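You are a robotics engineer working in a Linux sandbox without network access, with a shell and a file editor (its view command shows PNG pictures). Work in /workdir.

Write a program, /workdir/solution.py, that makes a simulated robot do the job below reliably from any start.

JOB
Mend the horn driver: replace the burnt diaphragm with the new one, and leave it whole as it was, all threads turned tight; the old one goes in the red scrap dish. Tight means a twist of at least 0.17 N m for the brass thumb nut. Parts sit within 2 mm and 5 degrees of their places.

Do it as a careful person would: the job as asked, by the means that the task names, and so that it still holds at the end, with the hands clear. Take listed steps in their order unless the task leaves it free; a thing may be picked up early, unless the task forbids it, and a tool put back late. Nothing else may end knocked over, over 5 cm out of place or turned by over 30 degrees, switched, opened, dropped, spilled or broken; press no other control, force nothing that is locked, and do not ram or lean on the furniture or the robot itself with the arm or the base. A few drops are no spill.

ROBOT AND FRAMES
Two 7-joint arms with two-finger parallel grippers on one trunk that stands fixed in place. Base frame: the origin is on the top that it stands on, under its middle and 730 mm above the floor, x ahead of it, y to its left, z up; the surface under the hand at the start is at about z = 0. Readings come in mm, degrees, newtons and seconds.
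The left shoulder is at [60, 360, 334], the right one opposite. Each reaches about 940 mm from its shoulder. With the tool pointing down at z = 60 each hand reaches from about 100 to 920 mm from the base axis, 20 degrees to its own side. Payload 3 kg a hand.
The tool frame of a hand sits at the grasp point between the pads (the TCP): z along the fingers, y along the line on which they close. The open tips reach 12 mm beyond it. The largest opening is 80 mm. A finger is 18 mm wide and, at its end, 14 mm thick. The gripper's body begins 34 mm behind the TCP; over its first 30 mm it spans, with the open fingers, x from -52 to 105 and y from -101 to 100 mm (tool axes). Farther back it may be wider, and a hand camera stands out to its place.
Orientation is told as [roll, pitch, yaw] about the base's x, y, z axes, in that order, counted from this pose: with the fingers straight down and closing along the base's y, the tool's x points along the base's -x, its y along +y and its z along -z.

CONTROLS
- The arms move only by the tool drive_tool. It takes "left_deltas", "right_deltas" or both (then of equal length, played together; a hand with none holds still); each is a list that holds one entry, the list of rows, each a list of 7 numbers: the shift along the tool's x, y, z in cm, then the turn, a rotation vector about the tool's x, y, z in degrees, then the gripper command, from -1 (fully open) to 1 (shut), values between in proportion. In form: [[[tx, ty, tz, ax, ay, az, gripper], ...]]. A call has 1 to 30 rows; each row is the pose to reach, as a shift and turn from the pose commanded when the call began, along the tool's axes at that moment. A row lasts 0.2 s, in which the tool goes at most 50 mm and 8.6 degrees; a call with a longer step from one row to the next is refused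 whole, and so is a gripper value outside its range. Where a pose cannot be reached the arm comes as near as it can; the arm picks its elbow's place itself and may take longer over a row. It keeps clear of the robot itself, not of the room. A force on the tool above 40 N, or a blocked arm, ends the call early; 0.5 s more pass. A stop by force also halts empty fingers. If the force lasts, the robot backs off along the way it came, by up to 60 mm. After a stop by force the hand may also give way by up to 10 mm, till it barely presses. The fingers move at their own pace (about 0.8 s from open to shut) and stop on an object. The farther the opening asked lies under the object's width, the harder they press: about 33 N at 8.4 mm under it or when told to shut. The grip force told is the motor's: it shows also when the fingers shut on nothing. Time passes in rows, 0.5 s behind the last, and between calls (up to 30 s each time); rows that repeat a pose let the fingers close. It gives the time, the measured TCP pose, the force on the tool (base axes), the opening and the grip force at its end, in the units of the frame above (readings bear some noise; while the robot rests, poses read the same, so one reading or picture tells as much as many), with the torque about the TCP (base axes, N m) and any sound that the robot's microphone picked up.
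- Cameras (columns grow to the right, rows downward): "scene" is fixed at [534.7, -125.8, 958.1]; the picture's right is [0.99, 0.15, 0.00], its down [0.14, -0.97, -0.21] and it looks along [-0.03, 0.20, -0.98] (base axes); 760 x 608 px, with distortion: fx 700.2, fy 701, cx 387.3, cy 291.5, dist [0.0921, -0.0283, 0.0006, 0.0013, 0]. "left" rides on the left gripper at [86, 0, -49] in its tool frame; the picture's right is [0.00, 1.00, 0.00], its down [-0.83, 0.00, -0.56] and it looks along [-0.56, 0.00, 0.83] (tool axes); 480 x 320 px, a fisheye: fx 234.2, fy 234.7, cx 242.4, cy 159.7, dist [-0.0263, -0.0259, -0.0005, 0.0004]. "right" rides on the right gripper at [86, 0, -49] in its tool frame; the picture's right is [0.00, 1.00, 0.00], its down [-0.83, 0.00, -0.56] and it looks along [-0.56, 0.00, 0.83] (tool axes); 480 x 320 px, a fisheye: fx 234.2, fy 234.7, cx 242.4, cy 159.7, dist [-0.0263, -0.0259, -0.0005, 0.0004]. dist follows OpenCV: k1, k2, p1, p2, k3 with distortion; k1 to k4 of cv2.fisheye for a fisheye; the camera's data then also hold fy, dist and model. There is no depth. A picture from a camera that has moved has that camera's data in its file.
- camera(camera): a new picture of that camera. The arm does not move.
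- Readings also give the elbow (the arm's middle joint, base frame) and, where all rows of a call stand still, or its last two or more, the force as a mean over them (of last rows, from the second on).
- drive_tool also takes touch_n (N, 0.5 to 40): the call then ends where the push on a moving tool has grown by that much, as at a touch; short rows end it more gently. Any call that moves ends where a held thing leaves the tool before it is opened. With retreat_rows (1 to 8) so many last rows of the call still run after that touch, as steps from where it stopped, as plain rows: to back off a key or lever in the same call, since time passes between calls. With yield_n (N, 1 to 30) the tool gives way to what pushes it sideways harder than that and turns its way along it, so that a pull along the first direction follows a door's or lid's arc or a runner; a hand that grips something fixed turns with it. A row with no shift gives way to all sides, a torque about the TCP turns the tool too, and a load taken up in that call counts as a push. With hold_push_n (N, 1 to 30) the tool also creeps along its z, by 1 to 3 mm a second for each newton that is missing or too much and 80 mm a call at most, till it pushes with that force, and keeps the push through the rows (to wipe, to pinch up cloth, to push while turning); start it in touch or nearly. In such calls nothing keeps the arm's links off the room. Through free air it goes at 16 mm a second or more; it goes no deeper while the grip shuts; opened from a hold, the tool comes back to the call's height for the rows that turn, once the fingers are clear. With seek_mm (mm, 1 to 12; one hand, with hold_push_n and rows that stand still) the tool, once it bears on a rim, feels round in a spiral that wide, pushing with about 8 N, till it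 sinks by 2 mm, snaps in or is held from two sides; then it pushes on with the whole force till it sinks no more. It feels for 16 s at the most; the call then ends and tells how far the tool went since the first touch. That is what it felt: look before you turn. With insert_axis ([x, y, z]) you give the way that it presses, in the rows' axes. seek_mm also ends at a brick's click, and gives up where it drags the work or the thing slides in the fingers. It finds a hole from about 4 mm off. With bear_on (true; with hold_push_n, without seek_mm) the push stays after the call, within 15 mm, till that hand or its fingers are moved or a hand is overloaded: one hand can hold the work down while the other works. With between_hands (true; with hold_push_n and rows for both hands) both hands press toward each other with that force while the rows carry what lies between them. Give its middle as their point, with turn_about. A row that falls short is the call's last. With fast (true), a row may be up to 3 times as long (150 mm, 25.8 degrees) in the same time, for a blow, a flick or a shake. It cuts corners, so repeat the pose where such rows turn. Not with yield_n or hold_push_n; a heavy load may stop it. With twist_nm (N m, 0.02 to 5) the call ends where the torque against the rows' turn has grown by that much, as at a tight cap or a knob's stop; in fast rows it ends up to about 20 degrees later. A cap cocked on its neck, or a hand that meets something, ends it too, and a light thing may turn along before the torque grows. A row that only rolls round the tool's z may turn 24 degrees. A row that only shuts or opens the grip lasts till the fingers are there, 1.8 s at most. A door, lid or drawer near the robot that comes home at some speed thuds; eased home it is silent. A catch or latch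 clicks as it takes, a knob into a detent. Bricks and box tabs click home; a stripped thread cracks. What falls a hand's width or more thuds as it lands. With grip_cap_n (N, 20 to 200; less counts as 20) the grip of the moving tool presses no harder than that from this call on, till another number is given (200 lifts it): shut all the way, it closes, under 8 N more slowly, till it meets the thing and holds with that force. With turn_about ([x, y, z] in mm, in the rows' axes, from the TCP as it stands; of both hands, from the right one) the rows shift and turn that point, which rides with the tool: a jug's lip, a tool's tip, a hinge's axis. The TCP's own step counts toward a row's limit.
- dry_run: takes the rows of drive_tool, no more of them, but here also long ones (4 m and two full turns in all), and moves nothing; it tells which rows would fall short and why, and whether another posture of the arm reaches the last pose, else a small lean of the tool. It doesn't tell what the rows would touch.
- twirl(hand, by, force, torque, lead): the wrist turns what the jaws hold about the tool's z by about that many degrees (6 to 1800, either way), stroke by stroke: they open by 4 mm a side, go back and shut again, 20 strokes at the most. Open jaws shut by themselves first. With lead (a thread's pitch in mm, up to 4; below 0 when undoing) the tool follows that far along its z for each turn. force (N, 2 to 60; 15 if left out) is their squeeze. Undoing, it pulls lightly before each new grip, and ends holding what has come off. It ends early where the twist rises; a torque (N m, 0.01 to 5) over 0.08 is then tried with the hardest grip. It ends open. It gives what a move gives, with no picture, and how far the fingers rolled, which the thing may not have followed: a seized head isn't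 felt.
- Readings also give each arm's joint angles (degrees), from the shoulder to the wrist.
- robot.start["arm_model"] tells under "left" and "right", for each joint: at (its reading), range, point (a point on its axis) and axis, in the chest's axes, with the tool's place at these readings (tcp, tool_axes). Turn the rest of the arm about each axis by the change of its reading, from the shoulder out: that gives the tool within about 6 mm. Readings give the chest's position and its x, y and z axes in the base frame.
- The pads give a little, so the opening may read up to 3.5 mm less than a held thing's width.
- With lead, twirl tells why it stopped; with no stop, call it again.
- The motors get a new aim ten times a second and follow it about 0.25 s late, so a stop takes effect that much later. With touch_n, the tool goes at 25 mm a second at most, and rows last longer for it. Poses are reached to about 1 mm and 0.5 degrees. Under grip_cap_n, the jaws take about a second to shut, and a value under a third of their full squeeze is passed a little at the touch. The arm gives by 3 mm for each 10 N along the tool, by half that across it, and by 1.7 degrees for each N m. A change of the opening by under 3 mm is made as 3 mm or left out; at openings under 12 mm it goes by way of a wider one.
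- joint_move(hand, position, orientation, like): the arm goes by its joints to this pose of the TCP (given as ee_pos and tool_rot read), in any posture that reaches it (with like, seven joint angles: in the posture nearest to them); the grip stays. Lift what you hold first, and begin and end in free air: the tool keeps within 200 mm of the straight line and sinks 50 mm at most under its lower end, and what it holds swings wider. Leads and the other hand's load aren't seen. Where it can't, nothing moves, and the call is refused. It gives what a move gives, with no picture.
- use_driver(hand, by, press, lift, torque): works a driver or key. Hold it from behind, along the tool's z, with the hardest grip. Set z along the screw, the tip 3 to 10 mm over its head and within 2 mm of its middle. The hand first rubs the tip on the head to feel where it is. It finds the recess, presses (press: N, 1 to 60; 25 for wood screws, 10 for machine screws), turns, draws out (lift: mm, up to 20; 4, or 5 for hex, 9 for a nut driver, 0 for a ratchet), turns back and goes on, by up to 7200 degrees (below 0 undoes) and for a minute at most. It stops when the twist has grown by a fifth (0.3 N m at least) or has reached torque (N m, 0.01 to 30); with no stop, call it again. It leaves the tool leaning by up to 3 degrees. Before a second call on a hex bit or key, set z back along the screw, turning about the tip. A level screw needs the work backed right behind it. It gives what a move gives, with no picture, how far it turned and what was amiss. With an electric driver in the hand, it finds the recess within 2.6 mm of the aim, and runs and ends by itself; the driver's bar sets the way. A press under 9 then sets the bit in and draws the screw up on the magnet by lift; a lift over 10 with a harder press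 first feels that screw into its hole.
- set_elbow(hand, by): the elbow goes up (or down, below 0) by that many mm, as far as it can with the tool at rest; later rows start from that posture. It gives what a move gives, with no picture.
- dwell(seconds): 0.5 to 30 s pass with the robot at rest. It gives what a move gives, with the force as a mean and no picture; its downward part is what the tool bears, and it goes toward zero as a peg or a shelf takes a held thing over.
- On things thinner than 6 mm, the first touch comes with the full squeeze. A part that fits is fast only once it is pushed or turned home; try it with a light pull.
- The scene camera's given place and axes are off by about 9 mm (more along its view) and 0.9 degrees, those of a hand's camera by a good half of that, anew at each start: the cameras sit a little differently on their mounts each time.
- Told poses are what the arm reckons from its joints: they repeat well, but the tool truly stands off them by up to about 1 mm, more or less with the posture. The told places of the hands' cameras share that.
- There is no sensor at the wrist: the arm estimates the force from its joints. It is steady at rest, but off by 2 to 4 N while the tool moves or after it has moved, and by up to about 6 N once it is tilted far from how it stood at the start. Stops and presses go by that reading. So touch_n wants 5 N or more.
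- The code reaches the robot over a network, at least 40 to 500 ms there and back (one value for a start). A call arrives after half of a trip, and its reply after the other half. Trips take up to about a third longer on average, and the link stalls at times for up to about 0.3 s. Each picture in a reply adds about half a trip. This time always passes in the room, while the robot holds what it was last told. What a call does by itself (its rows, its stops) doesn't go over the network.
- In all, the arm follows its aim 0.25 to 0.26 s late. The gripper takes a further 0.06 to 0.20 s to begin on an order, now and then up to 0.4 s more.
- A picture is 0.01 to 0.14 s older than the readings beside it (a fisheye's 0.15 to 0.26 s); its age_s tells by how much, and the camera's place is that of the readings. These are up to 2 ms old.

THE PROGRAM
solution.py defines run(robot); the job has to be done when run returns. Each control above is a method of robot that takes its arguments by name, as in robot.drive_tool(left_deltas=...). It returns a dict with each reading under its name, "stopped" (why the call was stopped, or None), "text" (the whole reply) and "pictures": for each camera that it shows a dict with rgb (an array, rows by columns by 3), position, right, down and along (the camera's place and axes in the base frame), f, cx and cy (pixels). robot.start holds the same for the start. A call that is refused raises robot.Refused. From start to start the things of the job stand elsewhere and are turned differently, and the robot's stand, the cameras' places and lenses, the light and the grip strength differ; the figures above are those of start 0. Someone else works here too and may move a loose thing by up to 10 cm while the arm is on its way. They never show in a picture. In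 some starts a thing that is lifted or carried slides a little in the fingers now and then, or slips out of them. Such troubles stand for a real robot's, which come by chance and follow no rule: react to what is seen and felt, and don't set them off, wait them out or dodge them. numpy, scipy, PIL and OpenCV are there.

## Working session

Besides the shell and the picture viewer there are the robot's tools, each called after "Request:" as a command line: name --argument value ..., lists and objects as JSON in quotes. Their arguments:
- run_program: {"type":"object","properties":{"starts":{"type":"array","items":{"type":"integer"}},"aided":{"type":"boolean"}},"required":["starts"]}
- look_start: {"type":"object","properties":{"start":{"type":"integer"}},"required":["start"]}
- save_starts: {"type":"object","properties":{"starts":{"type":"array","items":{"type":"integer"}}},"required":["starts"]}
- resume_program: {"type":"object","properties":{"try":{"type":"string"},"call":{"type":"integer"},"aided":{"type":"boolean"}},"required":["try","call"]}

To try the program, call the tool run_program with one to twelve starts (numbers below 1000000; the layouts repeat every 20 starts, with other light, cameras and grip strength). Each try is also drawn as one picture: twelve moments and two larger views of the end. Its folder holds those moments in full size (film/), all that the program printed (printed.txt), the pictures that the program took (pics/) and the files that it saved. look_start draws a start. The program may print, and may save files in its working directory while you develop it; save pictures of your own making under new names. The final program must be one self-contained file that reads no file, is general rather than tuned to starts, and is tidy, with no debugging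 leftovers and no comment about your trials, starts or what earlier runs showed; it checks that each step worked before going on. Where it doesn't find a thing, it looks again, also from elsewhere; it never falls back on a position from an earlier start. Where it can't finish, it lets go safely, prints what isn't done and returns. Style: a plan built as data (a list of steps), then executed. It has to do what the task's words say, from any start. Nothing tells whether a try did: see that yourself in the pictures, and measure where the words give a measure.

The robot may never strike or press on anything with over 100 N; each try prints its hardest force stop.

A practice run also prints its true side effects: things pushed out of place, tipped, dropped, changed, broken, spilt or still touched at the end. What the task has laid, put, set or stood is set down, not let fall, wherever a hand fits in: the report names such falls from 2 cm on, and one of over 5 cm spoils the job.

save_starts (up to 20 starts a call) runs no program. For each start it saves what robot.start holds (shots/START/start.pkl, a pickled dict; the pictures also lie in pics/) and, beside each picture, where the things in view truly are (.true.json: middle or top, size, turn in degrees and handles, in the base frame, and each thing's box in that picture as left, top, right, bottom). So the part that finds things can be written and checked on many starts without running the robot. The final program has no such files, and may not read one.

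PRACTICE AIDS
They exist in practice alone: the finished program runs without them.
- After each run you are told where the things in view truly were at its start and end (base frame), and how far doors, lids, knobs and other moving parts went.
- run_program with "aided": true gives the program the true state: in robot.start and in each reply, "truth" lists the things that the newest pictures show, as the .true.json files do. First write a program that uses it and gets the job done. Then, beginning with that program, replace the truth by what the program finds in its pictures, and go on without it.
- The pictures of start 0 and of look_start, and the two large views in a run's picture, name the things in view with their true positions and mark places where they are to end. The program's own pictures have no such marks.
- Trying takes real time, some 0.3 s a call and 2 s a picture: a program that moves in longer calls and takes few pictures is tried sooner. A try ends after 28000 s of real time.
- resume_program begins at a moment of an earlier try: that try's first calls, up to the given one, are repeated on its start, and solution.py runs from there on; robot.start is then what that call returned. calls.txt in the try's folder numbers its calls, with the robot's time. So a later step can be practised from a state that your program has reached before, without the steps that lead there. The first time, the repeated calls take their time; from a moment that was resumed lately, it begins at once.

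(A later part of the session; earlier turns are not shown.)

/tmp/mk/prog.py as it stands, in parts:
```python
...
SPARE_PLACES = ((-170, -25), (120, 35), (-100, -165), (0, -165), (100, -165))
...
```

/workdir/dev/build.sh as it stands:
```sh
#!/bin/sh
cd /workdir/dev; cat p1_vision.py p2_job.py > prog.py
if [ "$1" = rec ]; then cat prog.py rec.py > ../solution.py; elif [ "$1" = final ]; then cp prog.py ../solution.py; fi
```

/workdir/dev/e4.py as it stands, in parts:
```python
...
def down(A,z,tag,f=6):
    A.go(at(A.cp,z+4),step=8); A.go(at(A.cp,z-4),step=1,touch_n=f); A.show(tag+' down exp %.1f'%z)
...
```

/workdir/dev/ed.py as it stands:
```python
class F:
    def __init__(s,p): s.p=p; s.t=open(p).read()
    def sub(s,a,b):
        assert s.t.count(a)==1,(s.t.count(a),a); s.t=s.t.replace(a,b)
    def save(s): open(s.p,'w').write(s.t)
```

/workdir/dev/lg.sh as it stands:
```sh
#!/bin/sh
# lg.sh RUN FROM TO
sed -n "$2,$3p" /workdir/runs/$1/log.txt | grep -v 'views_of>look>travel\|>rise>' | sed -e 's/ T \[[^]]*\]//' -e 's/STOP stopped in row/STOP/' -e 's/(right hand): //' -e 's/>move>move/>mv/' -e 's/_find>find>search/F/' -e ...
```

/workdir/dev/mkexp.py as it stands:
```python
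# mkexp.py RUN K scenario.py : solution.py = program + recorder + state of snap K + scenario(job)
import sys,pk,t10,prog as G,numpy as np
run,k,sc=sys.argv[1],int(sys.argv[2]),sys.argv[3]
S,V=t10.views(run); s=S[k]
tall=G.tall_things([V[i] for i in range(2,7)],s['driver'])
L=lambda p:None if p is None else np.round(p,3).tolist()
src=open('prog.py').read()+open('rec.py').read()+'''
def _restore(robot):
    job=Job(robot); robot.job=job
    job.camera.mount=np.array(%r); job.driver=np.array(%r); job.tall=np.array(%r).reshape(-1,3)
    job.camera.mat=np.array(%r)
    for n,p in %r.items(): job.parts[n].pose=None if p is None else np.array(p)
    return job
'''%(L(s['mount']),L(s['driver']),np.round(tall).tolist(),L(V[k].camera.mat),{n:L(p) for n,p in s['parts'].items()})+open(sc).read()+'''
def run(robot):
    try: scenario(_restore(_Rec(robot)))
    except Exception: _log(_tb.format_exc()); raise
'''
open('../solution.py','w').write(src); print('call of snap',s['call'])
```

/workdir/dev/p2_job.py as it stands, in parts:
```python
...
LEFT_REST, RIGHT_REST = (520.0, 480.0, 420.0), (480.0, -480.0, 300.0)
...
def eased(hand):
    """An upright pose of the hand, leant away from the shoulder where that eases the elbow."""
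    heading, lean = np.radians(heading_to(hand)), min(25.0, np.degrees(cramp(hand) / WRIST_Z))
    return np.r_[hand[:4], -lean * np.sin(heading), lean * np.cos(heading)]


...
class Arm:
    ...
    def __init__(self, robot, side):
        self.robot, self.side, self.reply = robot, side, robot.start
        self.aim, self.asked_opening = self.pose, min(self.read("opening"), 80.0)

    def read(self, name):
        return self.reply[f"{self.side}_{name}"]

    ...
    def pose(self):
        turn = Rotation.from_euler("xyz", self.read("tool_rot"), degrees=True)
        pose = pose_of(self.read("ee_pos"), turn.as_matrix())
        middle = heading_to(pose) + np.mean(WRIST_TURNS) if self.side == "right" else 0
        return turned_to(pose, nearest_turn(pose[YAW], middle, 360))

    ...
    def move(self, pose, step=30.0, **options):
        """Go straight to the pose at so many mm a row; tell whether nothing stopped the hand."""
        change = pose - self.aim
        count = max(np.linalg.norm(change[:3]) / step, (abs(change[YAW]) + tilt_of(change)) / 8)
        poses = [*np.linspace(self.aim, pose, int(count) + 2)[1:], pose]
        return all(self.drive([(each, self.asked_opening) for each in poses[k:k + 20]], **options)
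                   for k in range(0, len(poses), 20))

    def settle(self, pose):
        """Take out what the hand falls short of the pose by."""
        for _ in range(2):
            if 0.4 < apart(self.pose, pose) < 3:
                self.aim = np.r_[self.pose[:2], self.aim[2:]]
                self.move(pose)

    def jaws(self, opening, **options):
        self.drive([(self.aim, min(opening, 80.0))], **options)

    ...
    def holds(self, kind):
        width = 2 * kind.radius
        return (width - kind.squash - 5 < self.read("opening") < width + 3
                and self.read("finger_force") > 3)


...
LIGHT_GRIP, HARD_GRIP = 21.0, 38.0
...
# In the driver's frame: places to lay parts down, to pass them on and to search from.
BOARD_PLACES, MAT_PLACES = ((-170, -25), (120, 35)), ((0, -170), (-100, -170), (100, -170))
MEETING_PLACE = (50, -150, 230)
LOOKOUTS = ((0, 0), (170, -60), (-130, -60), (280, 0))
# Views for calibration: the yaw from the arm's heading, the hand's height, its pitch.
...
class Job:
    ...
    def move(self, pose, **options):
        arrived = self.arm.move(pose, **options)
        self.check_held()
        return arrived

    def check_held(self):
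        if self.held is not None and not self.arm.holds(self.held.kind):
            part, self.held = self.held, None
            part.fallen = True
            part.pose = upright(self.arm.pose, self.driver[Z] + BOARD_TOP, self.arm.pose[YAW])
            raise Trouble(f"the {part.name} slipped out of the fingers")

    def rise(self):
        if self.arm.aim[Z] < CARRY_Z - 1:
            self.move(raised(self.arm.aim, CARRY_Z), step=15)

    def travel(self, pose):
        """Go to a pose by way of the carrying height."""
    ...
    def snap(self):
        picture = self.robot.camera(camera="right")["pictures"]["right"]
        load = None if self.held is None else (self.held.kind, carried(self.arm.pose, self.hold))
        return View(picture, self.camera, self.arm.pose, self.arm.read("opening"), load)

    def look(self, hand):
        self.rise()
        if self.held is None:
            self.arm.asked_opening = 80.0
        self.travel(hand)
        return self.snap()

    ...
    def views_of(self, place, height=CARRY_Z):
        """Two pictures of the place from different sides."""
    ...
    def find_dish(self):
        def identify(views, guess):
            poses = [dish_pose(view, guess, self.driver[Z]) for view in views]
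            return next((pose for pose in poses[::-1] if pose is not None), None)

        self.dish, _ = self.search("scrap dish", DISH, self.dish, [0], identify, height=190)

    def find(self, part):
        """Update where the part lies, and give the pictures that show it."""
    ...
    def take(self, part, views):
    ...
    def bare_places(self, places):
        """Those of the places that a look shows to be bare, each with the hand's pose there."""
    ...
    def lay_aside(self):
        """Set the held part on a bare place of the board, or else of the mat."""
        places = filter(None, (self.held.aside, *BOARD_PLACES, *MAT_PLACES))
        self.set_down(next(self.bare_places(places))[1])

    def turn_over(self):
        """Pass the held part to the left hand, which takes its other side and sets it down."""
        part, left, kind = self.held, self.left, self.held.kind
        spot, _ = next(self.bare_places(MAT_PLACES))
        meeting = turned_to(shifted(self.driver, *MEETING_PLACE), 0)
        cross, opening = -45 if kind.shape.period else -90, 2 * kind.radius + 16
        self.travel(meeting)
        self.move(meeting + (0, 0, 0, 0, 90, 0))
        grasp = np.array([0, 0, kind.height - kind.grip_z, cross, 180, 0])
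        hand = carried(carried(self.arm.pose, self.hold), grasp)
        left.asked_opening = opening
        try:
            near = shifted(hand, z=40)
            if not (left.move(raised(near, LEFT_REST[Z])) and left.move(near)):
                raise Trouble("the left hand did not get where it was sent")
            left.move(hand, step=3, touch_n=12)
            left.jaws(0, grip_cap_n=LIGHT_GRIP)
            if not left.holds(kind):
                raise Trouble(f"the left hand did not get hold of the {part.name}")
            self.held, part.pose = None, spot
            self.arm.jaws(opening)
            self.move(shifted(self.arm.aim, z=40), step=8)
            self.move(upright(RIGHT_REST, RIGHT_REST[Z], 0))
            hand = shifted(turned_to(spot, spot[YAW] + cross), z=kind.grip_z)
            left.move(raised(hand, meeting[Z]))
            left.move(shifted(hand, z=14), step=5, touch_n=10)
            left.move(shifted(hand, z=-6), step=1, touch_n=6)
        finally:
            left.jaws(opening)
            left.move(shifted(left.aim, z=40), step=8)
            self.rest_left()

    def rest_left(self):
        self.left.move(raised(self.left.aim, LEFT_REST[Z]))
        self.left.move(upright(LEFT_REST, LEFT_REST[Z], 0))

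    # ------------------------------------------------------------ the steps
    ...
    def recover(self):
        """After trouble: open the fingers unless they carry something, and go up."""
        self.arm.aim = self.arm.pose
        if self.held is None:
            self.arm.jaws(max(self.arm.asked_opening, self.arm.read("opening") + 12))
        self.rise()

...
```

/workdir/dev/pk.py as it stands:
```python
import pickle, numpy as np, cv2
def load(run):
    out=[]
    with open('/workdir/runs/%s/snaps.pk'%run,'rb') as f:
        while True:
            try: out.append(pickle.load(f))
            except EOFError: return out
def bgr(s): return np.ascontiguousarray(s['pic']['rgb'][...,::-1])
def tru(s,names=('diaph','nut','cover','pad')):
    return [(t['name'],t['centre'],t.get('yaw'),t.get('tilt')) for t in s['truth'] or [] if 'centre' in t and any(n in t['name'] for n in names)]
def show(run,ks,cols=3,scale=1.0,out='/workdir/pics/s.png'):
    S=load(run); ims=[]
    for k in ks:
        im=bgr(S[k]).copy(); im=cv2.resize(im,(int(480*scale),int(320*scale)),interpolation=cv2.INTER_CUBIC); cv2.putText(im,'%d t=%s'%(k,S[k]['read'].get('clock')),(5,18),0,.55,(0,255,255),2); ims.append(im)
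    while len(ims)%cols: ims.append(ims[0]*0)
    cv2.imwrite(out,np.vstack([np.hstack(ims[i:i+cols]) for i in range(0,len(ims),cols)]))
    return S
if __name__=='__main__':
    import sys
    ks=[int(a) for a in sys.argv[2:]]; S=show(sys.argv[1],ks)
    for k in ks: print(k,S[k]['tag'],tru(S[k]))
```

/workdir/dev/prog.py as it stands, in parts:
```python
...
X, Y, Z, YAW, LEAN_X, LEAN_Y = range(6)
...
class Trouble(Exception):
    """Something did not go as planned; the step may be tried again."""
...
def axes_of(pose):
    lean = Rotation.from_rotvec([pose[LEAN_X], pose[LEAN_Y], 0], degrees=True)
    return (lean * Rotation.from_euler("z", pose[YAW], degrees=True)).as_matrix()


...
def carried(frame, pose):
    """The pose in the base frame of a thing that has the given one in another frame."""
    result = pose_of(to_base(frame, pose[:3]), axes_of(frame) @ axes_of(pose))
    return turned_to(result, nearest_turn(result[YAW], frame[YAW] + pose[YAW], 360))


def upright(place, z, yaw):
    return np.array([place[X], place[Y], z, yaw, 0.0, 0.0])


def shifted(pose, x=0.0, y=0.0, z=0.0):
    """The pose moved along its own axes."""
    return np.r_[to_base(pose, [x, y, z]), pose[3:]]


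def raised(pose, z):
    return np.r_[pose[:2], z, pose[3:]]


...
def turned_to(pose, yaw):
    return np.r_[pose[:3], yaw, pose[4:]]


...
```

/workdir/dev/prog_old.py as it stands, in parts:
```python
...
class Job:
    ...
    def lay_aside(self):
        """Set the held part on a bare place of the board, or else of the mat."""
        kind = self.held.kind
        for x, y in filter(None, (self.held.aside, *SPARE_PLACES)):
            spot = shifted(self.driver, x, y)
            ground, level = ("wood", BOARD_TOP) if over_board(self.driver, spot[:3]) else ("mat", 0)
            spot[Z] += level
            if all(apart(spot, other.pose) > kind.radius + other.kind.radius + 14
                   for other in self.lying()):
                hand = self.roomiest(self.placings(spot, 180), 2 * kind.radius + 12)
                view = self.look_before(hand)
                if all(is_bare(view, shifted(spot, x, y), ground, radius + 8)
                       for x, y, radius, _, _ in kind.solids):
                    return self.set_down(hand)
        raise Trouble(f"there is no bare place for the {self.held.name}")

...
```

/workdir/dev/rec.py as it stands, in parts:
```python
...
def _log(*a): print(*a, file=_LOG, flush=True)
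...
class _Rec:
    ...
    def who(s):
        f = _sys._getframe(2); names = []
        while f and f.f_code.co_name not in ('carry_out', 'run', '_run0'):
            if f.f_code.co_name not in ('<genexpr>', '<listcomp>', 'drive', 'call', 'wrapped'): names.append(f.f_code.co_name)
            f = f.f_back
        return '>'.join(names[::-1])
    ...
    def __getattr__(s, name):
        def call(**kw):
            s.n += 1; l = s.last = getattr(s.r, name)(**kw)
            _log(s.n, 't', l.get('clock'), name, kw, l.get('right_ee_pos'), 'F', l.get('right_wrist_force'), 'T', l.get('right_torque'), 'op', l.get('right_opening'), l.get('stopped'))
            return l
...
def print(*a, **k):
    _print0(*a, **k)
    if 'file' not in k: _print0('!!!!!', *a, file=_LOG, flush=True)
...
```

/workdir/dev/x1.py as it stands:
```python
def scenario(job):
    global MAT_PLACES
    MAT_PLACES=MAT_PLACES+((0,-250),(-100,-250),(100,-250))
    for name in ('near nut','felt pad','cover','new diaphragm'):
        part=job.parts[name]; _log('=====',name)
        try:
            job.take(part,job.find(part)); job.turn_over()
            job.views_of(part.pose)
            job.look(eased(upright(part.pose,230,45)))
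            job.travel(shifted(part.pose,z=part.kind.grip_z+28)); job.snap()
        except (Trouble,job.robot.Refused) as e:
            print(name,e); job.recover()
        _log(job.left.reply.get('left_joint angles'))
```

```bash
cd /workdir/dev; ./lg.sh 014_start61 1 200 190 | grep '=====\|turn_over\|!!!\|FOUND' | sed 's/turn_over>//' | cut -c1-175 | head -90
```

```text
===== near nut
    FOUND s=0.90 c=1.00 near nut [371.3, -165.6, 8.8, 44.9, 0.0, 0.0] | err [0.3, -0.6, -0.2] true [371.0, -165.0, 16.0] yaw -62.0 tilt 0
15 t 411.8 scenario>bare_places>look_before>look>travel>mv 8  [559.4, -92.2, 134.3] [0.0, -0.2, 45.0] F [-1.4, 0.0, 0.3] op 24.0 20.0 j [122, -33, 42, 6]  
16 PIC 3 scenario>bare_places>look_before>look>snap
17 t 414.2 scenario>travel>mv 7  [558.0, -64.1, 229.9] [0.3, -0.3, 0.1] F [-0.4, 0.6, 0.2] op 24.0 19.8 j [118, -17, 50, 42]  
18 t 417.5 scenario>mv 13  [558.4, -64.1, 229.4] [90.0, -0.4, -0.1] F [1.4, 0.0, -3.7] op 24.0 20.3 j [133, 20, 21, -27]  
19 t 422.2 scenario>move 20  [552.9, 52.6, 419.9] [-43.3, -73.7, -45.1] F [1.6, -0.1, 1.2] op 39.9 0.1 j [126, 89, 70, -111]  
20 t 423.7 scenario>move 4  [557.6, -11.8, 419.6] [67.7, -89.5, -157.5] F [2.1, -1.7, 3.1] op 39.9 0.0 j [123, 103, 73, -130]  
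21 t 425.9 scenario>move 8  [558.3, -11.4, 229.3] [66.4, -89.5, -156.2] F [1.9, -0.4, 3.4] op 39.9 0.0 j [123, 107, 80, -150]  
22 t 429.6 scenario>move 15 {t12} [557.4, -51.6, 228.8] [60.0, -89.5, -149.9] F [2.2, -0.7, 3.0] op 39.9 0.0 j [120, 110, 76, -150]  
23 t 431.3 scenario>jaws 1 {g21.0} [558.4, -51.5, 228.9] [60.2, -89.5, -150.0] F [3.8, -1.9, 2.0] op 23.7 19.5 j [120, 110, 76, -150]  
24 t 432.4 scenario>jaws 1  [558.4, -63.8, 229.4] [89.9, -0.4, 0.0] F [1.3, 0.3, -3.7] op 40.8 0.0 j [133, 20, 21, -27]  
25 t 434.5 scenario>mv 7  [558.3, -104.2, 229.3] [89.9, -0.4, 0.0] F [1.1, 1.9, -2.4] op 40.8 0.0 j [135, 20, 26, -26]  
26 t 438.1 scenario>mv 15  [479.7, -480.5, 298.7] [0.1, -0.5, 0.0] F [-0.9, 0.4, 0.1] op 40.8 0.0 j [141, -28, 60, 6]  
27 t 442.5 scenario>move 18  [538.2, -113.4, 229.3] [0.2, -0.1, -45.2] F [0.5, 0.2, 0.1] op 23.7 20.1 j [96, 13, 58, -8]  
28 t 447.1 scenario>move 20 {t10} [538.2, -113.8, 130.6] [0.1, -0.1, -45.2] F [-0.1, -0.1, -0.3] op 23.7 19.8 j [98, 17, 48, -10]  
29 t 451.8 scenario>move 20 {t10} [538.2, -114.2, 32.7] [0.1, -0.1, -45.1] F [1.7, -1.0, 0.3] op 23.7 19.8 j [96, 19, 39, -12]  
30 t 452.9 scenario>move 2 {t10} [537.6, -113.3, 27.3] [0.1, -0.1, -45.2] F [1.4, -0.6, -0.3] op 23.7 20.0 j [96, 19, 39, -12]  
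31 t 457.6 scenario>move 20 {t6} [538.0, -113.6, 11.8] [0.1, -0.1, -45.2] F [0.7, 0.6, 0.6] op 23.7 19.9 j [95, 21, 38, -13] STOP 20 (left hand): touch
32 t 458.8 scenario>jaws 1  [538.0, -113.6, 11.8] [0.1, -0.1, -45.2] F [1.1, 0.8, 0.3] op 40.8 0.1 j [95, 21, 38, -13]  
33 t 460.9 scenario>move 7  [538.0, -113.0, 51.8] [0.1, -0.1, -45.2] F [-0.2, 0.6, -1.6] op 40.8 0.1 j [96, 20, 41, -12]  
34 t 464.4 scenario>rest_left>move 14  [538.8, -113.7, 419.8] [0.1, -0.1, -45.2] F [-0.6, 0.4, 0.1] op 40.8 0.0 j [76, 10, 83, -6]  
35 t 469.2 scenario>rest_left>move 20  [520.1, 480.3, 420.7] [-0.2, 0.2, 0.2] F [0.9, -0.4, -0.8] op 40.8 0.1 j [121, -18, 76, 1]  
36 t 470.2 scenario>rest_left>move 1  [520.2, 479.8, 420.6] [-0.1, 0.2, 0.2] F [0.9, -0.3, -0.8] op 40.8 0.0 j [122, -18, 76, 1]  
===== felt pad
    FOUND s=0.98 c=1.00 felt pad [352.8, -100.8, 8.8, 44.8, 0.0, 0.0]
62 t 520.9 scenario>bare_places>look_before>look>travel>mv 6  [487.2, -164.7, 134.7] [-0.1, -0.4, 45.0] F [-1.2, 0.8, 1.0] op 28.5 19.1 j [143, -24, 31, -3]  
63 PIC 11 scenario>bare_places>look_before>look>snap
64 t 523.3 scenario>travel>mv 7  [557.7, -65.1, 230.8] [0.2, -0.8, 0.2] F [-1.2, 1.1, 0.8] op 28.5 18.5 j [119, -18, 50, 43]  
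65 t 526.6 scenario>mv 13  [557.4, -65.1, 230.6] [90.0, -0.3, 0.0] F [1.4, -0.7, -3.4] op 28.5 18.5 j [134, 16, 20, -23]  
66 t 531.4 scenario>move 20  [553.0, 55.6, 420.1] [-44.3, -73.6, -44.3] F [2.0, 1.5, 1.1] op 55.8 0.0 j [133, 24, 24, -79]  
67 t 532.9 scenario>move 4  [558.7, -8.2, 419.7] [33.2, -89.7, -122.9] F [2.3, -0.3, 2.1] op 55.8 0.1 j [130, 20, 12, -95]  
68 t 535.2 scenario>move 8  [557.3, -7.8, 230.7] [61.4, -89.8, -151.0] F [1.2, -1.3, 3.9] op 55.8 0.1 j [130, 14, 12, -113]  
69 t 538.9 scenario>move 15 {t12} [557.9, -47.7, 230.5] [54.2, -89.7, -143.8] F [0.4, 0.6, 3.2] op 55.8 0.1 j [126, 19, 9, -116]  
70 t 540.4 scenario>jaws 1 {g21.0} [557.9, -47.6, 230.4] [54.0, -89.7, -143.7] F [0.1, 0.8, 3.5] op 39.3 18.1 j [126, 19, 9, -116]  
71 t 541.7 scenario>jaws 1  [557.5, -65.1, 230.4] [90.3, -0.7, 0.0] F [0.8, 0.4, -3.0] op 56.4 0.0 j [134, 16, 20, -24]  
72 t 543.8 scenario>mv 7  [557.4, -105.1, 230.1] [90.3, -0.7, 0.0] F [1.3, -0.1, -4.3] op 56.4 0.0 j [135, 15, 25, -24]  
73 t 547.5 scenario>mv 15  [477.5, -481.4, 299.3] [0.1, -0.6, -0.1] F [-1.5, -0.3, 1.6] op 56.4 0.1 j [141, -29, 60, 7]  
74 t 551.2 scenario>move 18  [486.6, -157.6, 230.3] [-10.5, -13.9, -52.4] F [0.4, 0.2, -0.5] op 28.2 18.7 j [104, -73, 66, 32]  
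75 t 552.6 scenario>move 20 {t10} [484.9, -158.4, 220.6] [-10.6, -14.3, -52.5] F [1.1, 1.1, 0.2] op 28.2 19.0 j [104, -78, 69, 33]  
76 t 553.5 scenario>move 20 {t10} [486.7, -158.7, 218.8] [-10.5, -14.3, -52.1] F [0.9, 1.4, 0.3] op 28.2 19.2 j [104, -80, 71, 34]  
77 t 554.5 scenario>move 2 {t10} [487.2, -158.3, 215.3] [-10.5, -14.3, -52.1] F [-1.0, 0.6, 0.1] op 28.2 18.7 j [104, -81, 71, 34]  
78 t 556.6 scenario>move 20 {t6} [489.6, -158.8, 210.8] [-10.5, -14.3, -51.6] F [-0.4, -0.7, -0.6] op 28.2 19.1 j [104, -79, 68, 34]  
79 t 557.7 scenario>move 2 {t6} [489.5, -158.6, 209.4] [-10.5, -14.3, -51.6] F [0.1, 0.2, 0.4] op 28.2 18.0 j [104, -80, 69, 34]  
80 t 559.0 scenario>jaws 1  [489.5, -158.6, 209.3] [-10.5, -14.3, -51.6] F [0.2, 0.0, 0.4] op 56.1 0.1 j [104, -80, 69, 34]  
81 t 561.1 scenario>move 7  [488.7, -146.6, 248.1] [-10.5, -14.3, -51.6] F [0.6, 0.4, 0.4] op 56.1 0.0 j [105, -77, 72, 34]  
82 t 564.6 scenario>rest_left>move 14  [485.6, -32.4, 600.1] [-10.5, -14.5, -51.6] F [-0.6, -0.3, 0.4] op 56.1 0.1 j [80, -51, 102, 22]  
83 t 569.3 scenario>rest_left>move 20  [610.9, 506.6, 426.2] [-17.4, -4.8, -13.0] F [1.0, 0.5, -1.4] op 56.1 0.0 j [94, -62, 111, 14]  
84 t 570.9 scenario>rest_left>move 4  [629.6, 587.8, 400.7] [-17.8, -2.7, -7.3] F [1.3, 1.1, 0.1] op 56.1 0.0 j [84, -66, 112, 9]  
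===== cover
    FOUND s=0.97 c=1.00 cover [287.7, -53.5, 8.8, 44.9, 0.0, 0.0]
110 t 623.0 scenario>bare_places>look_before>look>travel>mv 13  [628.9, -23.4, 136.4] [-0.3, -0.5, 44.8] F [-0.6, 1.0, 1.5] op 54.0 20.2 j [100, 40, 53, -38]  
111 PIC 19 scenario>bare_places>look_before>look>snap
112 t 625.1 scenario>bare_places>look_before>look>travel>mv 6  [614.0, -149.8, 136.0] [-0.3, -0.5, 44.8] F [-0.3, 0.9, 1.5] op 54.0 20.2 j [116, 40, 46, -50]  
113 PIC 20 scenario>bare_places>look_before>look>snap
114 t 627.1 scenario>bare_places>look_before>look>travel>mv 5  [543.4, -220.9, 134.7] [-0.3, -0.5, 44.8] F [-1.3, 0.0, 1.7] op 54.0 19.5 j [135, 36, 37, -54]  
115 PIC 21 scenario>bare_places>look_before>look>snap
116 t 629.7 scenario>bare_places>look_before>look>travel>mv 8  [684.9, -79.9, 136.6] [-0.3, -0.5, 44.8] F [-1.4, -0.9, 0.3] op 54.0 20.1 j [93, 41, 56, -43]  
117 PIC 22 scenario>bare_places>look_before>look>snap
!!!!! cover there is no bare place for the cover
===== new diaphragm
    FOUND s=0.80 c=0.95 new diaphragm [605.5, -14.0, -0.2, 44.9, 0.0, 0.0]
!!!!! new diaphragm the cover slipped out of the fingers
```

```bash
cd /workdir/dev; python - <<'E'
from ed import F
j=F('p2_job.py')
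j.sub('''        self.aim, self.asked_opening = self.pose, min(self.read("opening"), 80.0)
''','''        self.aim, self.asked_opening = self.pose, min(self.read("opening"), 80.0)
        self.easy_posture = list(self.read("joint angles"))
''')
j.sub('''    def settle(self, pose):
''','''    def swing(self, pose):
        """Go through free air by the joints, which leaves the wrist untwisted."""
        angles = Rotation.from_matrix(axes_of(pose)).as_euler("xyz", degrees=True)
        self.reply = self.robot.joint_move(hand=self.side, position=pose[:3].tolist(),
                                           orientation=angles.tolist(), like=self.easy_posture)
        self.aim = self.pose
        if np.linalg.norm((self.aim - pose)[:3]) > 10:
            raise Trouble(f"the {self.side} hand did not get where it was sent")

    def settle(self, pose):
''')
j.sub('''BOARD_PLACES, MAT_PLACES = ((-170, -25), (120, 35)), ((0, -170), (-100, -170), (100, -170))
MEETING_PLACE = (50, -150, 230)
''','''SPARE_PLACES = ((-175, -25), (0, -170), (-100, -170), (100, -170))
MEETING_PLACE = (50, -150, 300)
''')
j.sub("(self.held.aside, *BOARD_PLACES, *MAT_PLACES)","(self.held.aside, *SPARE_PLACES)")
a=j.t.index('    def turn_over(self):'); b=j.t.index('    def rest_left(self):')
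j.t=j.t[:a]+'''    def turn_over(self):
        """Pass the held part to the left hand, which takes its other side and sets it down."""
        part, left, kind = self.held, self.left, self.held.kind
        spot, _ = next(self.bare_places(SPARE_PLACES))
        meeting = turned_to(shifted(self.driver, *MEETING_PLACE), 0)
        cross, opening = -45 if kind.shape.period else -90, 2 * kind.radius + 16
        self.travel(meeting)
        try:
            self.arm.swing(meeting + (0, 0, 0, -45, 90, 0))
            self.check_held()
            grasp = np.array([0, 0, kind.height - kind.grip_z, cross, 180, 0])
            hand = carried(carried(self.arm.pose, self.hold), grasp)
            near = shifted(hand, z=150)
            left.asked_opening = opening
            left.move(upright(near, LEFT_REST[Z], 0))
            left.swing(near)
            left.move(shifted(hand, z=35))
            left.move(hand, step=3, touch_n=12)
            left.jaws(0, grip_cap_n=LIGHT_GRIP)
            if not left.holds(kind):
                raise Trouble(f"the left hand did not get hold of the {part.name}")
            self.held, part.pose = None, spot
            self.arm.jaws(opening)
            self.move(shifted(self.arm.aim, z=150), step=15)
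            self.arm.swing(upright(RIGHT_REST, RIGHT_REST[Z], 0))
            hand = shifted(turned_to(spot, spot[YAW] + cross), z=kind.grip_z)
            left.swing(raised(hand, meeting[Z] - 70))
            left.move(shifted(hand, z=40))
            left.move(shifted(hand, z=14), step=5, touch_n=10)
            left.move(shifted(hand, z=-10), step=1, touch_n=6)
        finally:
            left.jaws(opening)
            left.move(shifted(left.aim, z=40), step=8)
            self.rest_left()

'''+j.t[b:]
j.save()
j=F('rec.py')
j.sub("""            _log(s.n, 't', l.get('clock'), name, kw, l.get('right_ee_pos'), 'F', l.get('right_wrist_force'), 'T', l.get('right_torque'), 'op', l.get('right_opening'), l.get('stopped'))""",
"""            h = kw.get('hand', 'right')
            _log(s.n, 't', l.get('clock'), s.who(), name, h, l.get(h + '_ee_pos'), l.get(h + '_tool_rot'), 'op', l.get(h + '_opening'), 'j', l.get(h + '_joint angles'), l.get('stopped'))""")
j.save()
E
./build.sh; sed -i '2,3d' x1.py; sed -i '1a\    global SPARE_PLACES\n    SPARE_PLACES=((0,-170),(-100,-170),(-235,30),(-175,-25),(-235,-70),(100,-170))' x1.py; cat x1.py | head -5; python mkexp.py 013_start61 32 x1.py
```

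```text
def scenario(job):
    global SPARE_PLACES
    SPARE_PLACES=((0,-170),(-100,-170),(-235,30),(-175,-25),(-235,-70),(100,-170))
    for name in ('near nut','felt pad','cover','new diaphragm'):
        part=job.parts[name]; _log('=====',name)
call of snap 160
```

Request:
resume_program --try "013_start61" --call 158 --aided true

```text
start 61: the program ran to its end; ended at 734 s after 161 calls; force stops 0; side effects: wj diaphragm is still touched; picture: runs/015_start61/film.png
truly, at the start (base frame, mm): new diaphragm middle [605.0, -13.0, 9.0], turned 69.0 degrees; driver cover middle [417.0, 7.0, 67.0], turned 45.0 degrees; brass thumb nut middle [390.0, -21.0, 86.0], turned 45.0 degrees; brass thumb nut middle [445.0, 35.0, 86.0], turned 45.0 degrees; red scrap dish top [575.0, 158.0, 13.0], turned 45.0 degrees; red scrap dish middle [575.0, 158.0, 20.0], turned 45.0 degrees; horn driver leaflet middle [272.0, 269.0, 133.0], turned 52.0 degrees; horn driver magnet middle [417.0, 7.0, 51.0], turned 45.0 degrees; driver repair board middle [421.0, 3.0, 8.0], turned 45.0 degrees; orange cloth middle [492.0, 518.0, 19.0], its own corners [[582.0, 475.0, 1.0], [563.0, 558.0, 1.0], [448.0, 513.0, 23.0], [507.0, 464.0, 1.0]], 22% lying open
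truly, at the end (base frame, mm): 
new diaphragm it found no way there; nothing moved
```

```bash
cd /workdir/dev; ./lg.sh 015_start61 1 200 220 | grep '=====\|swing\|!!!\|STOP\|>jaws' | sed -e 's/scenario>//' -e 's/turn_over>//' | cut -c1-165; python - <<'E'
import pk
S=pk.load('015_start61'); print([(s['k'],s['tag'][9:22]) for s in S])
E
```

```text
===== near nut
11 t 404.5 take>jaws 1 {g21.0} [371.1, -165.7, 21.9] [-0.1, -0.3, 45.2] F [-2.0, 0.8, 1.3] op 24.0 19.9 j [154, -61, 11, 32]  
17 t 416.2 swing joint_move right [559.0, -64.0, 299.7] [90.2, 45.2, 0.0] op 24.0 j [-52.3, 33.2, 69.8, 128.7, 81.9, 57.3, -7.8] None
19 t 423.6 swing joint_move left [559.5, 99.5, 300.4] [-89.1, -44.8, -0.9] op 39.9 j [-49.5, 23.5, 60.4, 129.7, 83.6, 68.3, -96.9] None
22 t 430.2 jaws 1 {g21.0} [559.5, -51.3, 300.1] [-90.0, -44.8, 0.5] F [2.8, 0.5, 1.9] op 23.7 19.9 j [120, 94, 51, -102]  
23 t 431.5 jaws 1  [559.0, -64.5, 299.9] [90.2, 45.2, 0.1] F [0.9, 0.2, -4.3] op 40.8 0.1 j [129, 82, 58, -8]  
25 t 437.5 swing joint_move right [480.0, -480.3, 300.1] [0.2, 0.1, -0.1] op 40.8 j [-20.4, -16.8, 4.3, 141.8, 1.7, 55.2, -17.2] None
26 t 441.2 swing joint_move left [538.4, -113.3, 230.0] [0.1, -0.1, -45.2] op 23.7 j [33.5, 27.8, 13.1, 95.8, -7.3, 57.2, 3.9] None
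29 t 449.8 move 20 {t6} [537.0, -114.3, 13.0] [0.1, -0.1, -45.2] F [2.5, 0.0, -0.1] op 23.7 19.7 j [95, -12, 37, 7] STOP 19 (left hand): touch
30 t 450.9 jaws 1  [536.9, -114.3, 12.9] [0.1, -0.1, -45.2] F [2.5, -0.4, -0.5] op 40.8 0.0 j [95, -12, 37, 7]  
===== felt pad
57 t 507.0 take>jaws 1 {g21.0} [352.9, -101.5, 24.5] [-0.1, -0.1, 45.0] F [-0.8, -0.2, 1.4] op 29.7 16.1 j [154, -22, 6, 13]  
63 t 518.4 swing joint_move right [559.6, -64.3, 300.1] [89.9, 45.2, 0.2] op 28.8 j [-52.0, 32.8, 69.4, 128.5, 81.6, 57.8, -7.3] None
65 t 525.8 swing joint_move left [559.1, 105.5, 300.0] [-89.9, -44.9, 0.0] op 55.8 j [-50.9, 24.0, 61.0, 130.1, 83.4, 68.7, -97.4] None
68 t 532.5 jaws 1 {g21.0} [560.2, -45.5, 299.8] [-89.8, -44.9, 0.2] F [0.1, -0.3, 2.7] op 39.9 18.4 j [121, 93, 52, -101]  
69 t 534.3 jaws 1  [559.6, -64.4, 299.9] [89.9, 45.2, -0.3] F [1.4, -0.5, -2.0] op 56.7 0.0 j [129, 82, 58, -8]  
71 t 540.2 swing joint_move right [480.1, -480.1, 300.0] [0.0, -0.1, 0.1] op 56.7 j [-20.1, -17.0, 4.1, 142.0, 1.5, 54.8, -17.2] None
72 t 544.1 swing joint_move left [466.6, -184.3, 229.9] [0.2, 0.1, -45.2] op 28.8 j [32.2, 30.9, 25.3, 93.5, -15.0, 59.0, 16.9] None
75 t 553.1 move 20 {t6} [467.8, -185.4, 14.4] [0.0, -0.2, -45.2] F [1.1, 0.1, -0.2] op 28.5 18.8 j [92, -22, 39, 21] STOP 20 (left hand): touch
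76 t 554.4 jaws 1  [467.8, -185.4, 14.3] [0.1, -0.2, -45.2] F [1.2, -0.3, -0.8] op 56.4 0.0 j [92, -22, 39, 21]  
===== cover
101 t 609.4 take>jaws 1 {g21.0} [288.2, -52.7, 27.2] [0.1, 0.1, 44.5] F [-1.0, 1.2, 1.0] op 54.0 20.0 j [156, -22, 6, 25]  
109 t 622.7 swing joint_move right [559.5, -64.3, 300.0] [90.2, 45.0, 0.0] op 54.0 j [-52.1, 32.9, 69.5, 128.6, 81.9, 57.6, -7.9] None
111 t 628.9 swing joint_move left [560.0, 98.5, 300.2] [-89.9, -0.1, -0.2] op 69.6 j [-52.4, 26.5, 64.0, 129.7, 82.2, 65.9, -52.3] None
114 t 635.6 jaws 1 {g21.0} [559.1, -52.3, 300.4] [-90.2, -0.4, 0.0] F [1.7, -0.3, 3.0] op 54.0 19.8 j [120, 92, 49, -57]  
115 t 636.9 jaws 1  [559.4, -64.1, 299.7] [90.1, 45.0, 0.1] F [1.4, 0.3, -2.4] op 69.9 0.2 j [129, 82, 58, -8]  
117 t 642.8 swing joint_move right [479.6, -479.7, 300.5] [0.2, 0.0, 0.3] op 69.9 j [-20.1, -17.0, 4.0, 142.0, 1.6, 55.1, -17.5] None
118 t 646.9 swing joint_move left [311.3, -134.7, 229.7] [0.2, 0.0, -0.1] op 54.0 j [64.0, 8.4, -1.0, 123.9, 0.1, 47.8, 63.0] None
121 t 655.7 move 20 {t6} [312.4, -135.4, 25.9] [-0.2, 0.0, -0.1] F [-0.3, 1.4, -1.5] op 54.0 19.5 j [124, 2, 23, 62] STOP 19 (left hand): touch
122 t 656.8 jaws 1  [312.4, -135.4, 25.9] [-0.2, 0.0, -0.1] F [-0.5, 1.1, -2.5] op 69.9 0.1 j [124, 2, 23, 62]  
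===== new diaphragm
151 t 717.2 take>jaws 1 {g21.0} [604.5, -13.9, 18.4] [-0.2, 0.1, -30.3] F [-1.3, -0.4, 1.8] op 42.9 19.1 j [103, 2, 33, 62]  
158 t 729.9 jaws 1  [520.0, 480.4, 419.9] [-0.2, 0.0, -0.1] F [-0.9, 1.0, 0.1] op 60.0 0.0 j [122, -19, 76, 1]  
!!!!! new diaphragm it found no way there; nothing moved
[(0, '_find>find>se'), (1, '_find>find>se'), (2, 'take>reach_fo'), (3, 'turn_over>bar'), (4, 'views_of>look'), (5, 'views_of>look'), (6, 'look>snap'), (7, 'snap'), (8, '_find>find>se'), (9, '_find>find>se'), (10, 'take>reach_fo'), (11, 'turn_over>bar'), (12, 'views_of>look'), (13, 'views_of>look'), (14, 'look>snap'), (15, 'snap'), (16, '_find>find>se'), (17, '_find>find>se'), (18, 'take>reach_fo'), (19, 'turn_over>bar'), (20, 'turn_over>bar'), (21, 'views_of>look'), (22, 'views_of>look'), (23, 'look>snap'), (24, 'snap'), (25, '_find>find>se'), (26, '_find>find>se'), (27, '_find>find>se'), (28, 'take>reach_fo'), (29, 'turn_over>bar')]
```

```bash
cd /workdir/dev; tail -12 ../runs/015_start61/log.txt | cut -c1-200 | head -5; python - <<'E'
import pk,cv2,numpy as np
S=pk.load('015_start61'); print(S[29]['read']['right_joint angles'])
ims=[]
for ks in ((4,5,7),(12,13,15),(21,22,24)):
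    row=[]
    for k in ks:
        im=pk.bgr(S[k]); c=(170,240) if k not in (7,15,24) else (175,240)
        y0=40 if k not in (7,15,24) else 110
        row.append(cv2.resize(im[y0:y0+140,135:345],None,fx=2.2,fy=2.2,interpolation=cv2.INTER_CUBIC))
    ims.append(np.hstack(row))
cv2.imwrite('../pics/s.png',np.vstack(ims))
for k in (4,12,21): print(pk.tru(S[k]))
E
```

```text
151 t 717.2 scenario>take>jaws 1 {'grip_cap_n': 21.0} [604.5, -13.9, 18.4] [-0.2, 0.1, -30.3] F [-1.3, -0.4, 1.8] T [0.1, -0.22, -0.02] op 42.9 19.1 j [103, 2, 33, 62]  
152 t 718.6 scenario>take>move>move 4 {'touch_n': 15} [604.8, -13.6, 26.0] [-0.2, 0.1, -30.3] F [-1.1, -0.3, 1.9] T [0.05, -0.11, -0.08] op 42.9 19.0 j [103, 2, 34, 62]  
153 t 721.1 scenario>take>rise>move>move 9  [603.8, -13.2, 134.7] [-0.2, 0.1, -30.3] F [-1.8, 1.0, 0.3] T [-0.13, -0.19, -0.11] op 42.9 19.5 j [105, 1, 44, 62]  
154 t 724.6 scenario>turn_over>bare_places>look_before>look>travel>move>move 14  [250.5, -117.7, 134.7] [-1.3, 9.7, 44.6] F [-1.0, 0.3, 1.4] T [-0.17, -0.13, -0.13] op 42.9 19.0 j [166, 5, 36, 4]  
155 PIC 29 scenario>turn_over>bare_places>look_before>look>snap
[40.5, -12.8, 12.6, 166.0, 4.8, 36.5, 3.7]
[('new diaphragm', [605.0, -13.0, 9.0], 69.0, 0), ('felt pad', [353.0, -100.0, 15.0], 45.0, 0), ('driver cover', [288.0, -52.0, 21.0], 45.0, 0), ('brass thumb nut', [537.0, -115.0, 7.0], 151.0, 180), ('brass thumb nut', [405.0, -138.0, 16.0], -60.0, 0), ('burnt diaphragm', [576.0, 158.0, 22.0], 45.0, 0)]
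[]
[]
```

View /workdir/pics/s.png

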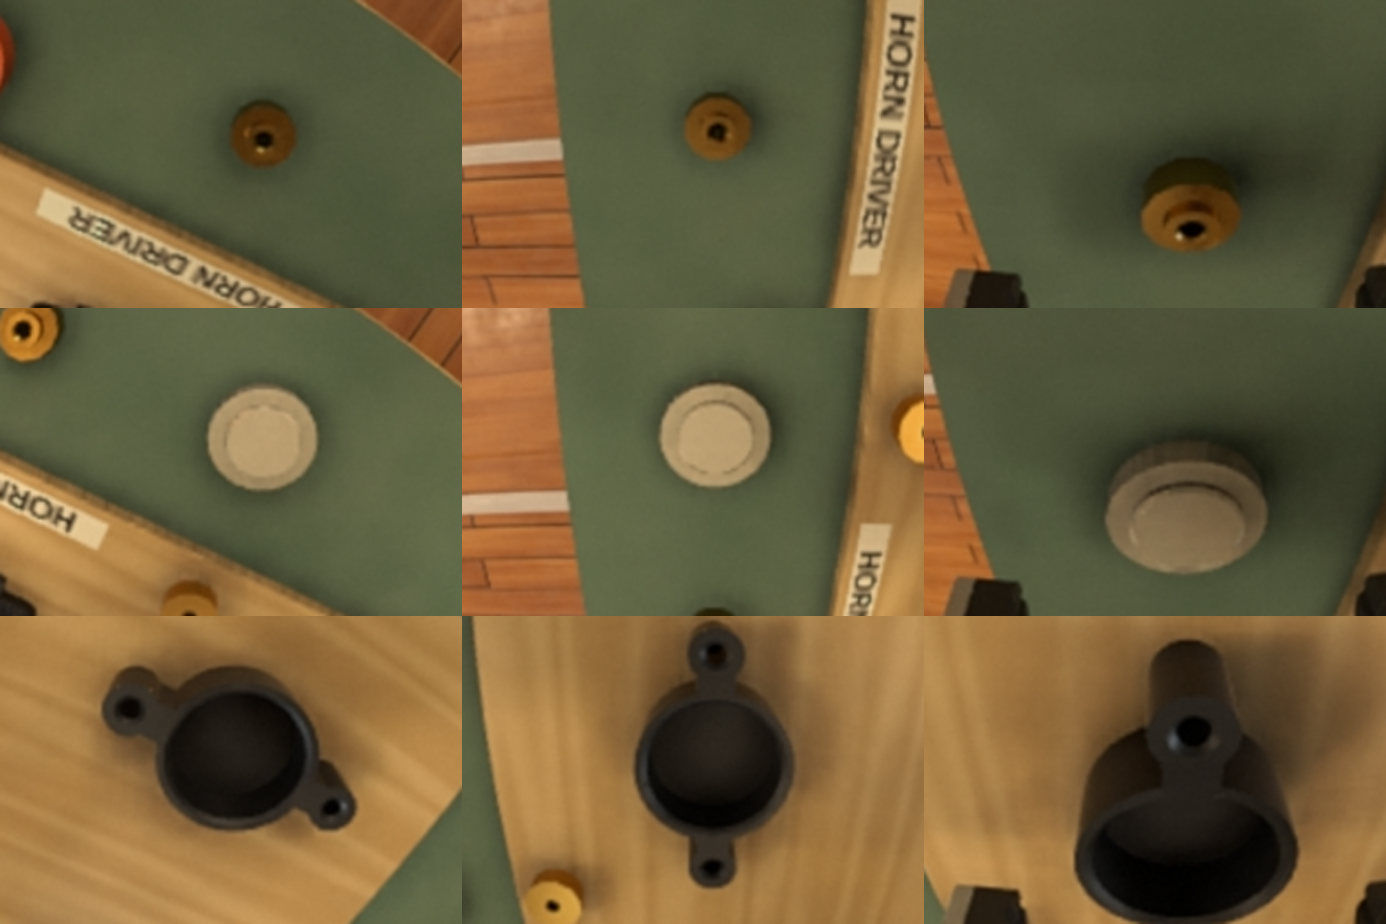

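```bash
cd /workdir/dev; python - <<'E'
from ed import F
j=F('p2_job.py')
j.sub('''        self.reply = self.robot.joint_move(hand=self.side, position=pose[:3].tolist(),
                                           orientation=angles.tolist(), like=self.easy_posture)
        self.aim = self.pose
''','''        try:
            self.reply = self.robot.joint_move(hand=self.side, position=pose[:3].tolist(),
                                               orientation=angles.tolist(), like=self.easy_posture)
        except self.robot.Refused:
            self.move(pose)
        self.aim = self.pose
''')
j.save()
E
./build.sh; cat > x2.py <<'E'
def scenario(job):
    global SPARE_PLACES
    for name,SPARE_PLACES in (('new diaphragm',((-235,30),(-175,-25),(0,-170))),('burnt diaphragm',((0,-170),(-100,-170)))):
        part=job.parts[name]; _log('=====',name)
        try:
            if name[0]=='b': job.find_dish()
            job.take(part,job.find(part)); job.turn_over()
            job.views_of(part.pose)
            job.look(eased(upright(part.pose,230,45)))
            job.travel(shifted(turned_to(part.pose,45),z=part.kind.grip_z+28)); job.snap()
        except (Trouble,job.robot.Refused) as e:
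            print(name,e); job.recover()
    job.rise()
E
python mkexp.py 013_start61 32 x2.py
```

```text
call of snap 160
```

Request:
resume_program --try "013_start61" --call 158 --aided true

```text
start 61: the program ran to its end; ended at 618 s after 102 calls; force stops 0; side effects: none; picture: runs/016_start61/film.png
truly, at the start (base frame, mm): new diaphragm middle [605.0, -13.0, 9.0], turned 69.0 degrees; driver cover middle [417.0, 7.0, 67.0], turned 45.0 degrees; brass thumb nut middle [390.0, -21.0, 86.0], turned 45.0 degrees; brass thumb nut middle [445.0, 35.0, 86.0], turned 45.0 degrees; red scrap dish top [575.0, 158.0, 13.0], turned 45.0 degrees; red scrap dish middle [575.0, 158.0, 20.0], turned 45.0 degrees; horn driver leaflet middle [272.0, 269.0, 133.0], turned 52.0 degrees; horn driver magnet middle [417.0, 7.0, 51.0], turned 45.0 degrees; driver repair board middle [421.0, 3.0, 8.0], turned 45.0 degrees; orange cloth middle [492.0, 518.0, 19.0], its own corners [[582.0, 475.0, 1.0], [563.0, 558.0, 1.0], [448.0, 513.0, 23.0], [507.0, 464.0, 1.0]], 22% lying open
truly, at the end (base frame, mm):
```

```bash
cd /workdir/dev; ./lg.sh 016_start61 1 200 220 | grep '=====\|swing\|!!!\|STOP' | sed -e 's/scenario>//' -e 's/turn_over>//' | cut -c1-165; python - <<'E'
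import pk,cv2,numpy as np
S=pk.load('016_start61'); print([(s['k'],s['tag'][9:18]) for s in S])
k0=[s['k'] for s in S if s['tag']=='scenario>snap']
ims=[]
for k1 in k0:
    row=[]
    for k in (k1-3,k1-2,k1):
        im=pk.bgr(S[k]); y0=40 if k!=k1 else 110
        row.append(cv2.resize(im[y0:y0+140,135:345],None,fx=2.2,fy=2.2,interpolation=cv2.INTER_CUBIC))
    ims.append(np.hstack(row))
cv2.imwrite('../pics/s.png',np.vstack(ims))
E
```

```text
===== new diaphragm
21 t 433.6 swing joint_move right [558.8, -64.6, 299.8] [90.0, 45.1, -0.2] op 42.9 j [-52.0, 32.3, 69.3, 128.8, 82.4, 57.9, -7.9] None
23 t 440.9 swing joint_move left [559.0, 106.0, 299.8] [-90.0, -44.9, 0.0] op 60.0 j [-50.9, 24.0, 60.9, 130.1, 83.3, 68.8, -97.4] None
29 t 454.8 swing joint_move right [479.8, -480.1, 300.4] [0.3, 0.0, 0.2] op 59.7 j [-20.5, -16.9, 4.3, 141.9, 1.9, 55.1, -17.6] None
30 t 459.3 swing joint_move left [230.7, -138.2, 230.1] [0.1, -0.1, -45.1] op 27.9 j [34.4, 5.0, 36.9, 129.8, -4.4, 46.2, 29.1] stopped (left hand): the held thing l
33 t 465.6 move 20 {t6} [231.0, -138.4, 37.6] [0.3, 0.1, -45.1] F [0.4, -0.4, 1.5] op 0.0 0.0 j [129, -29, 25, 46] STOP 7 (left hand): touch
===== burnt diaphragm
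74 t 549.8 swing>move 18  [559.9, -64.7, 300.4] [89.9, 44.7, -0.1] F [0.9, -0.9, -3.8] op 43.2 19.5 j [130, 111, 101, -4]  
76 t 557.2 swing joint_move left [559.7, 105.6, 300.4] [-89.9, -45.5, 0.1] op 60.3 j [-50.7, 23.8, 60.7, 130.0, 83.6, 68.9, -97.9] None
82 t 572.5 swing joint_move right [479.6, -479.9, 300.0] [0.1, 0.1, -0.1] op 60.3 j [-20.6, -16.9, 4.5, 141.9, 1.6, 55.1, -17.1] None
83 t 576.1 swing joint_move left [538.4, -113.9, 229.9] [0.0, 0.1, -45.3] op 43.2 j [33.1, 28.0, 13.6, 95.5, -7.5, 57.4, 3.9] None
86 t 584.8 move 20 {t6} [537.8, -113.6, 17.1] [-0.1, -0.2, -44.8] F [1.5, 0.7, 1.2] op 43.2 18.4 j [95, -12, 37, 7] STOP 18 (left hand): touch
[(0, '_find>fin'), (1, '_find>fin'), (2, '_find>fin'), (3, 'take>reac'), (4, 'turn_over'), (5, 'views_of>'), (6, 'views_of>'), (7, 'look>snap'), (8, 'snap'), (9, 'find_dish'), (10, 'find_dish'), (11, 'find_dish'), (12, '_find>fin'), (13, '_find>fin'), (14, 'take>reac'), (15, 'turn_over'), (16, 'views_of>'), (17, 'views_of>'), (18, 'look>snap'), (19, 'snap')]
```

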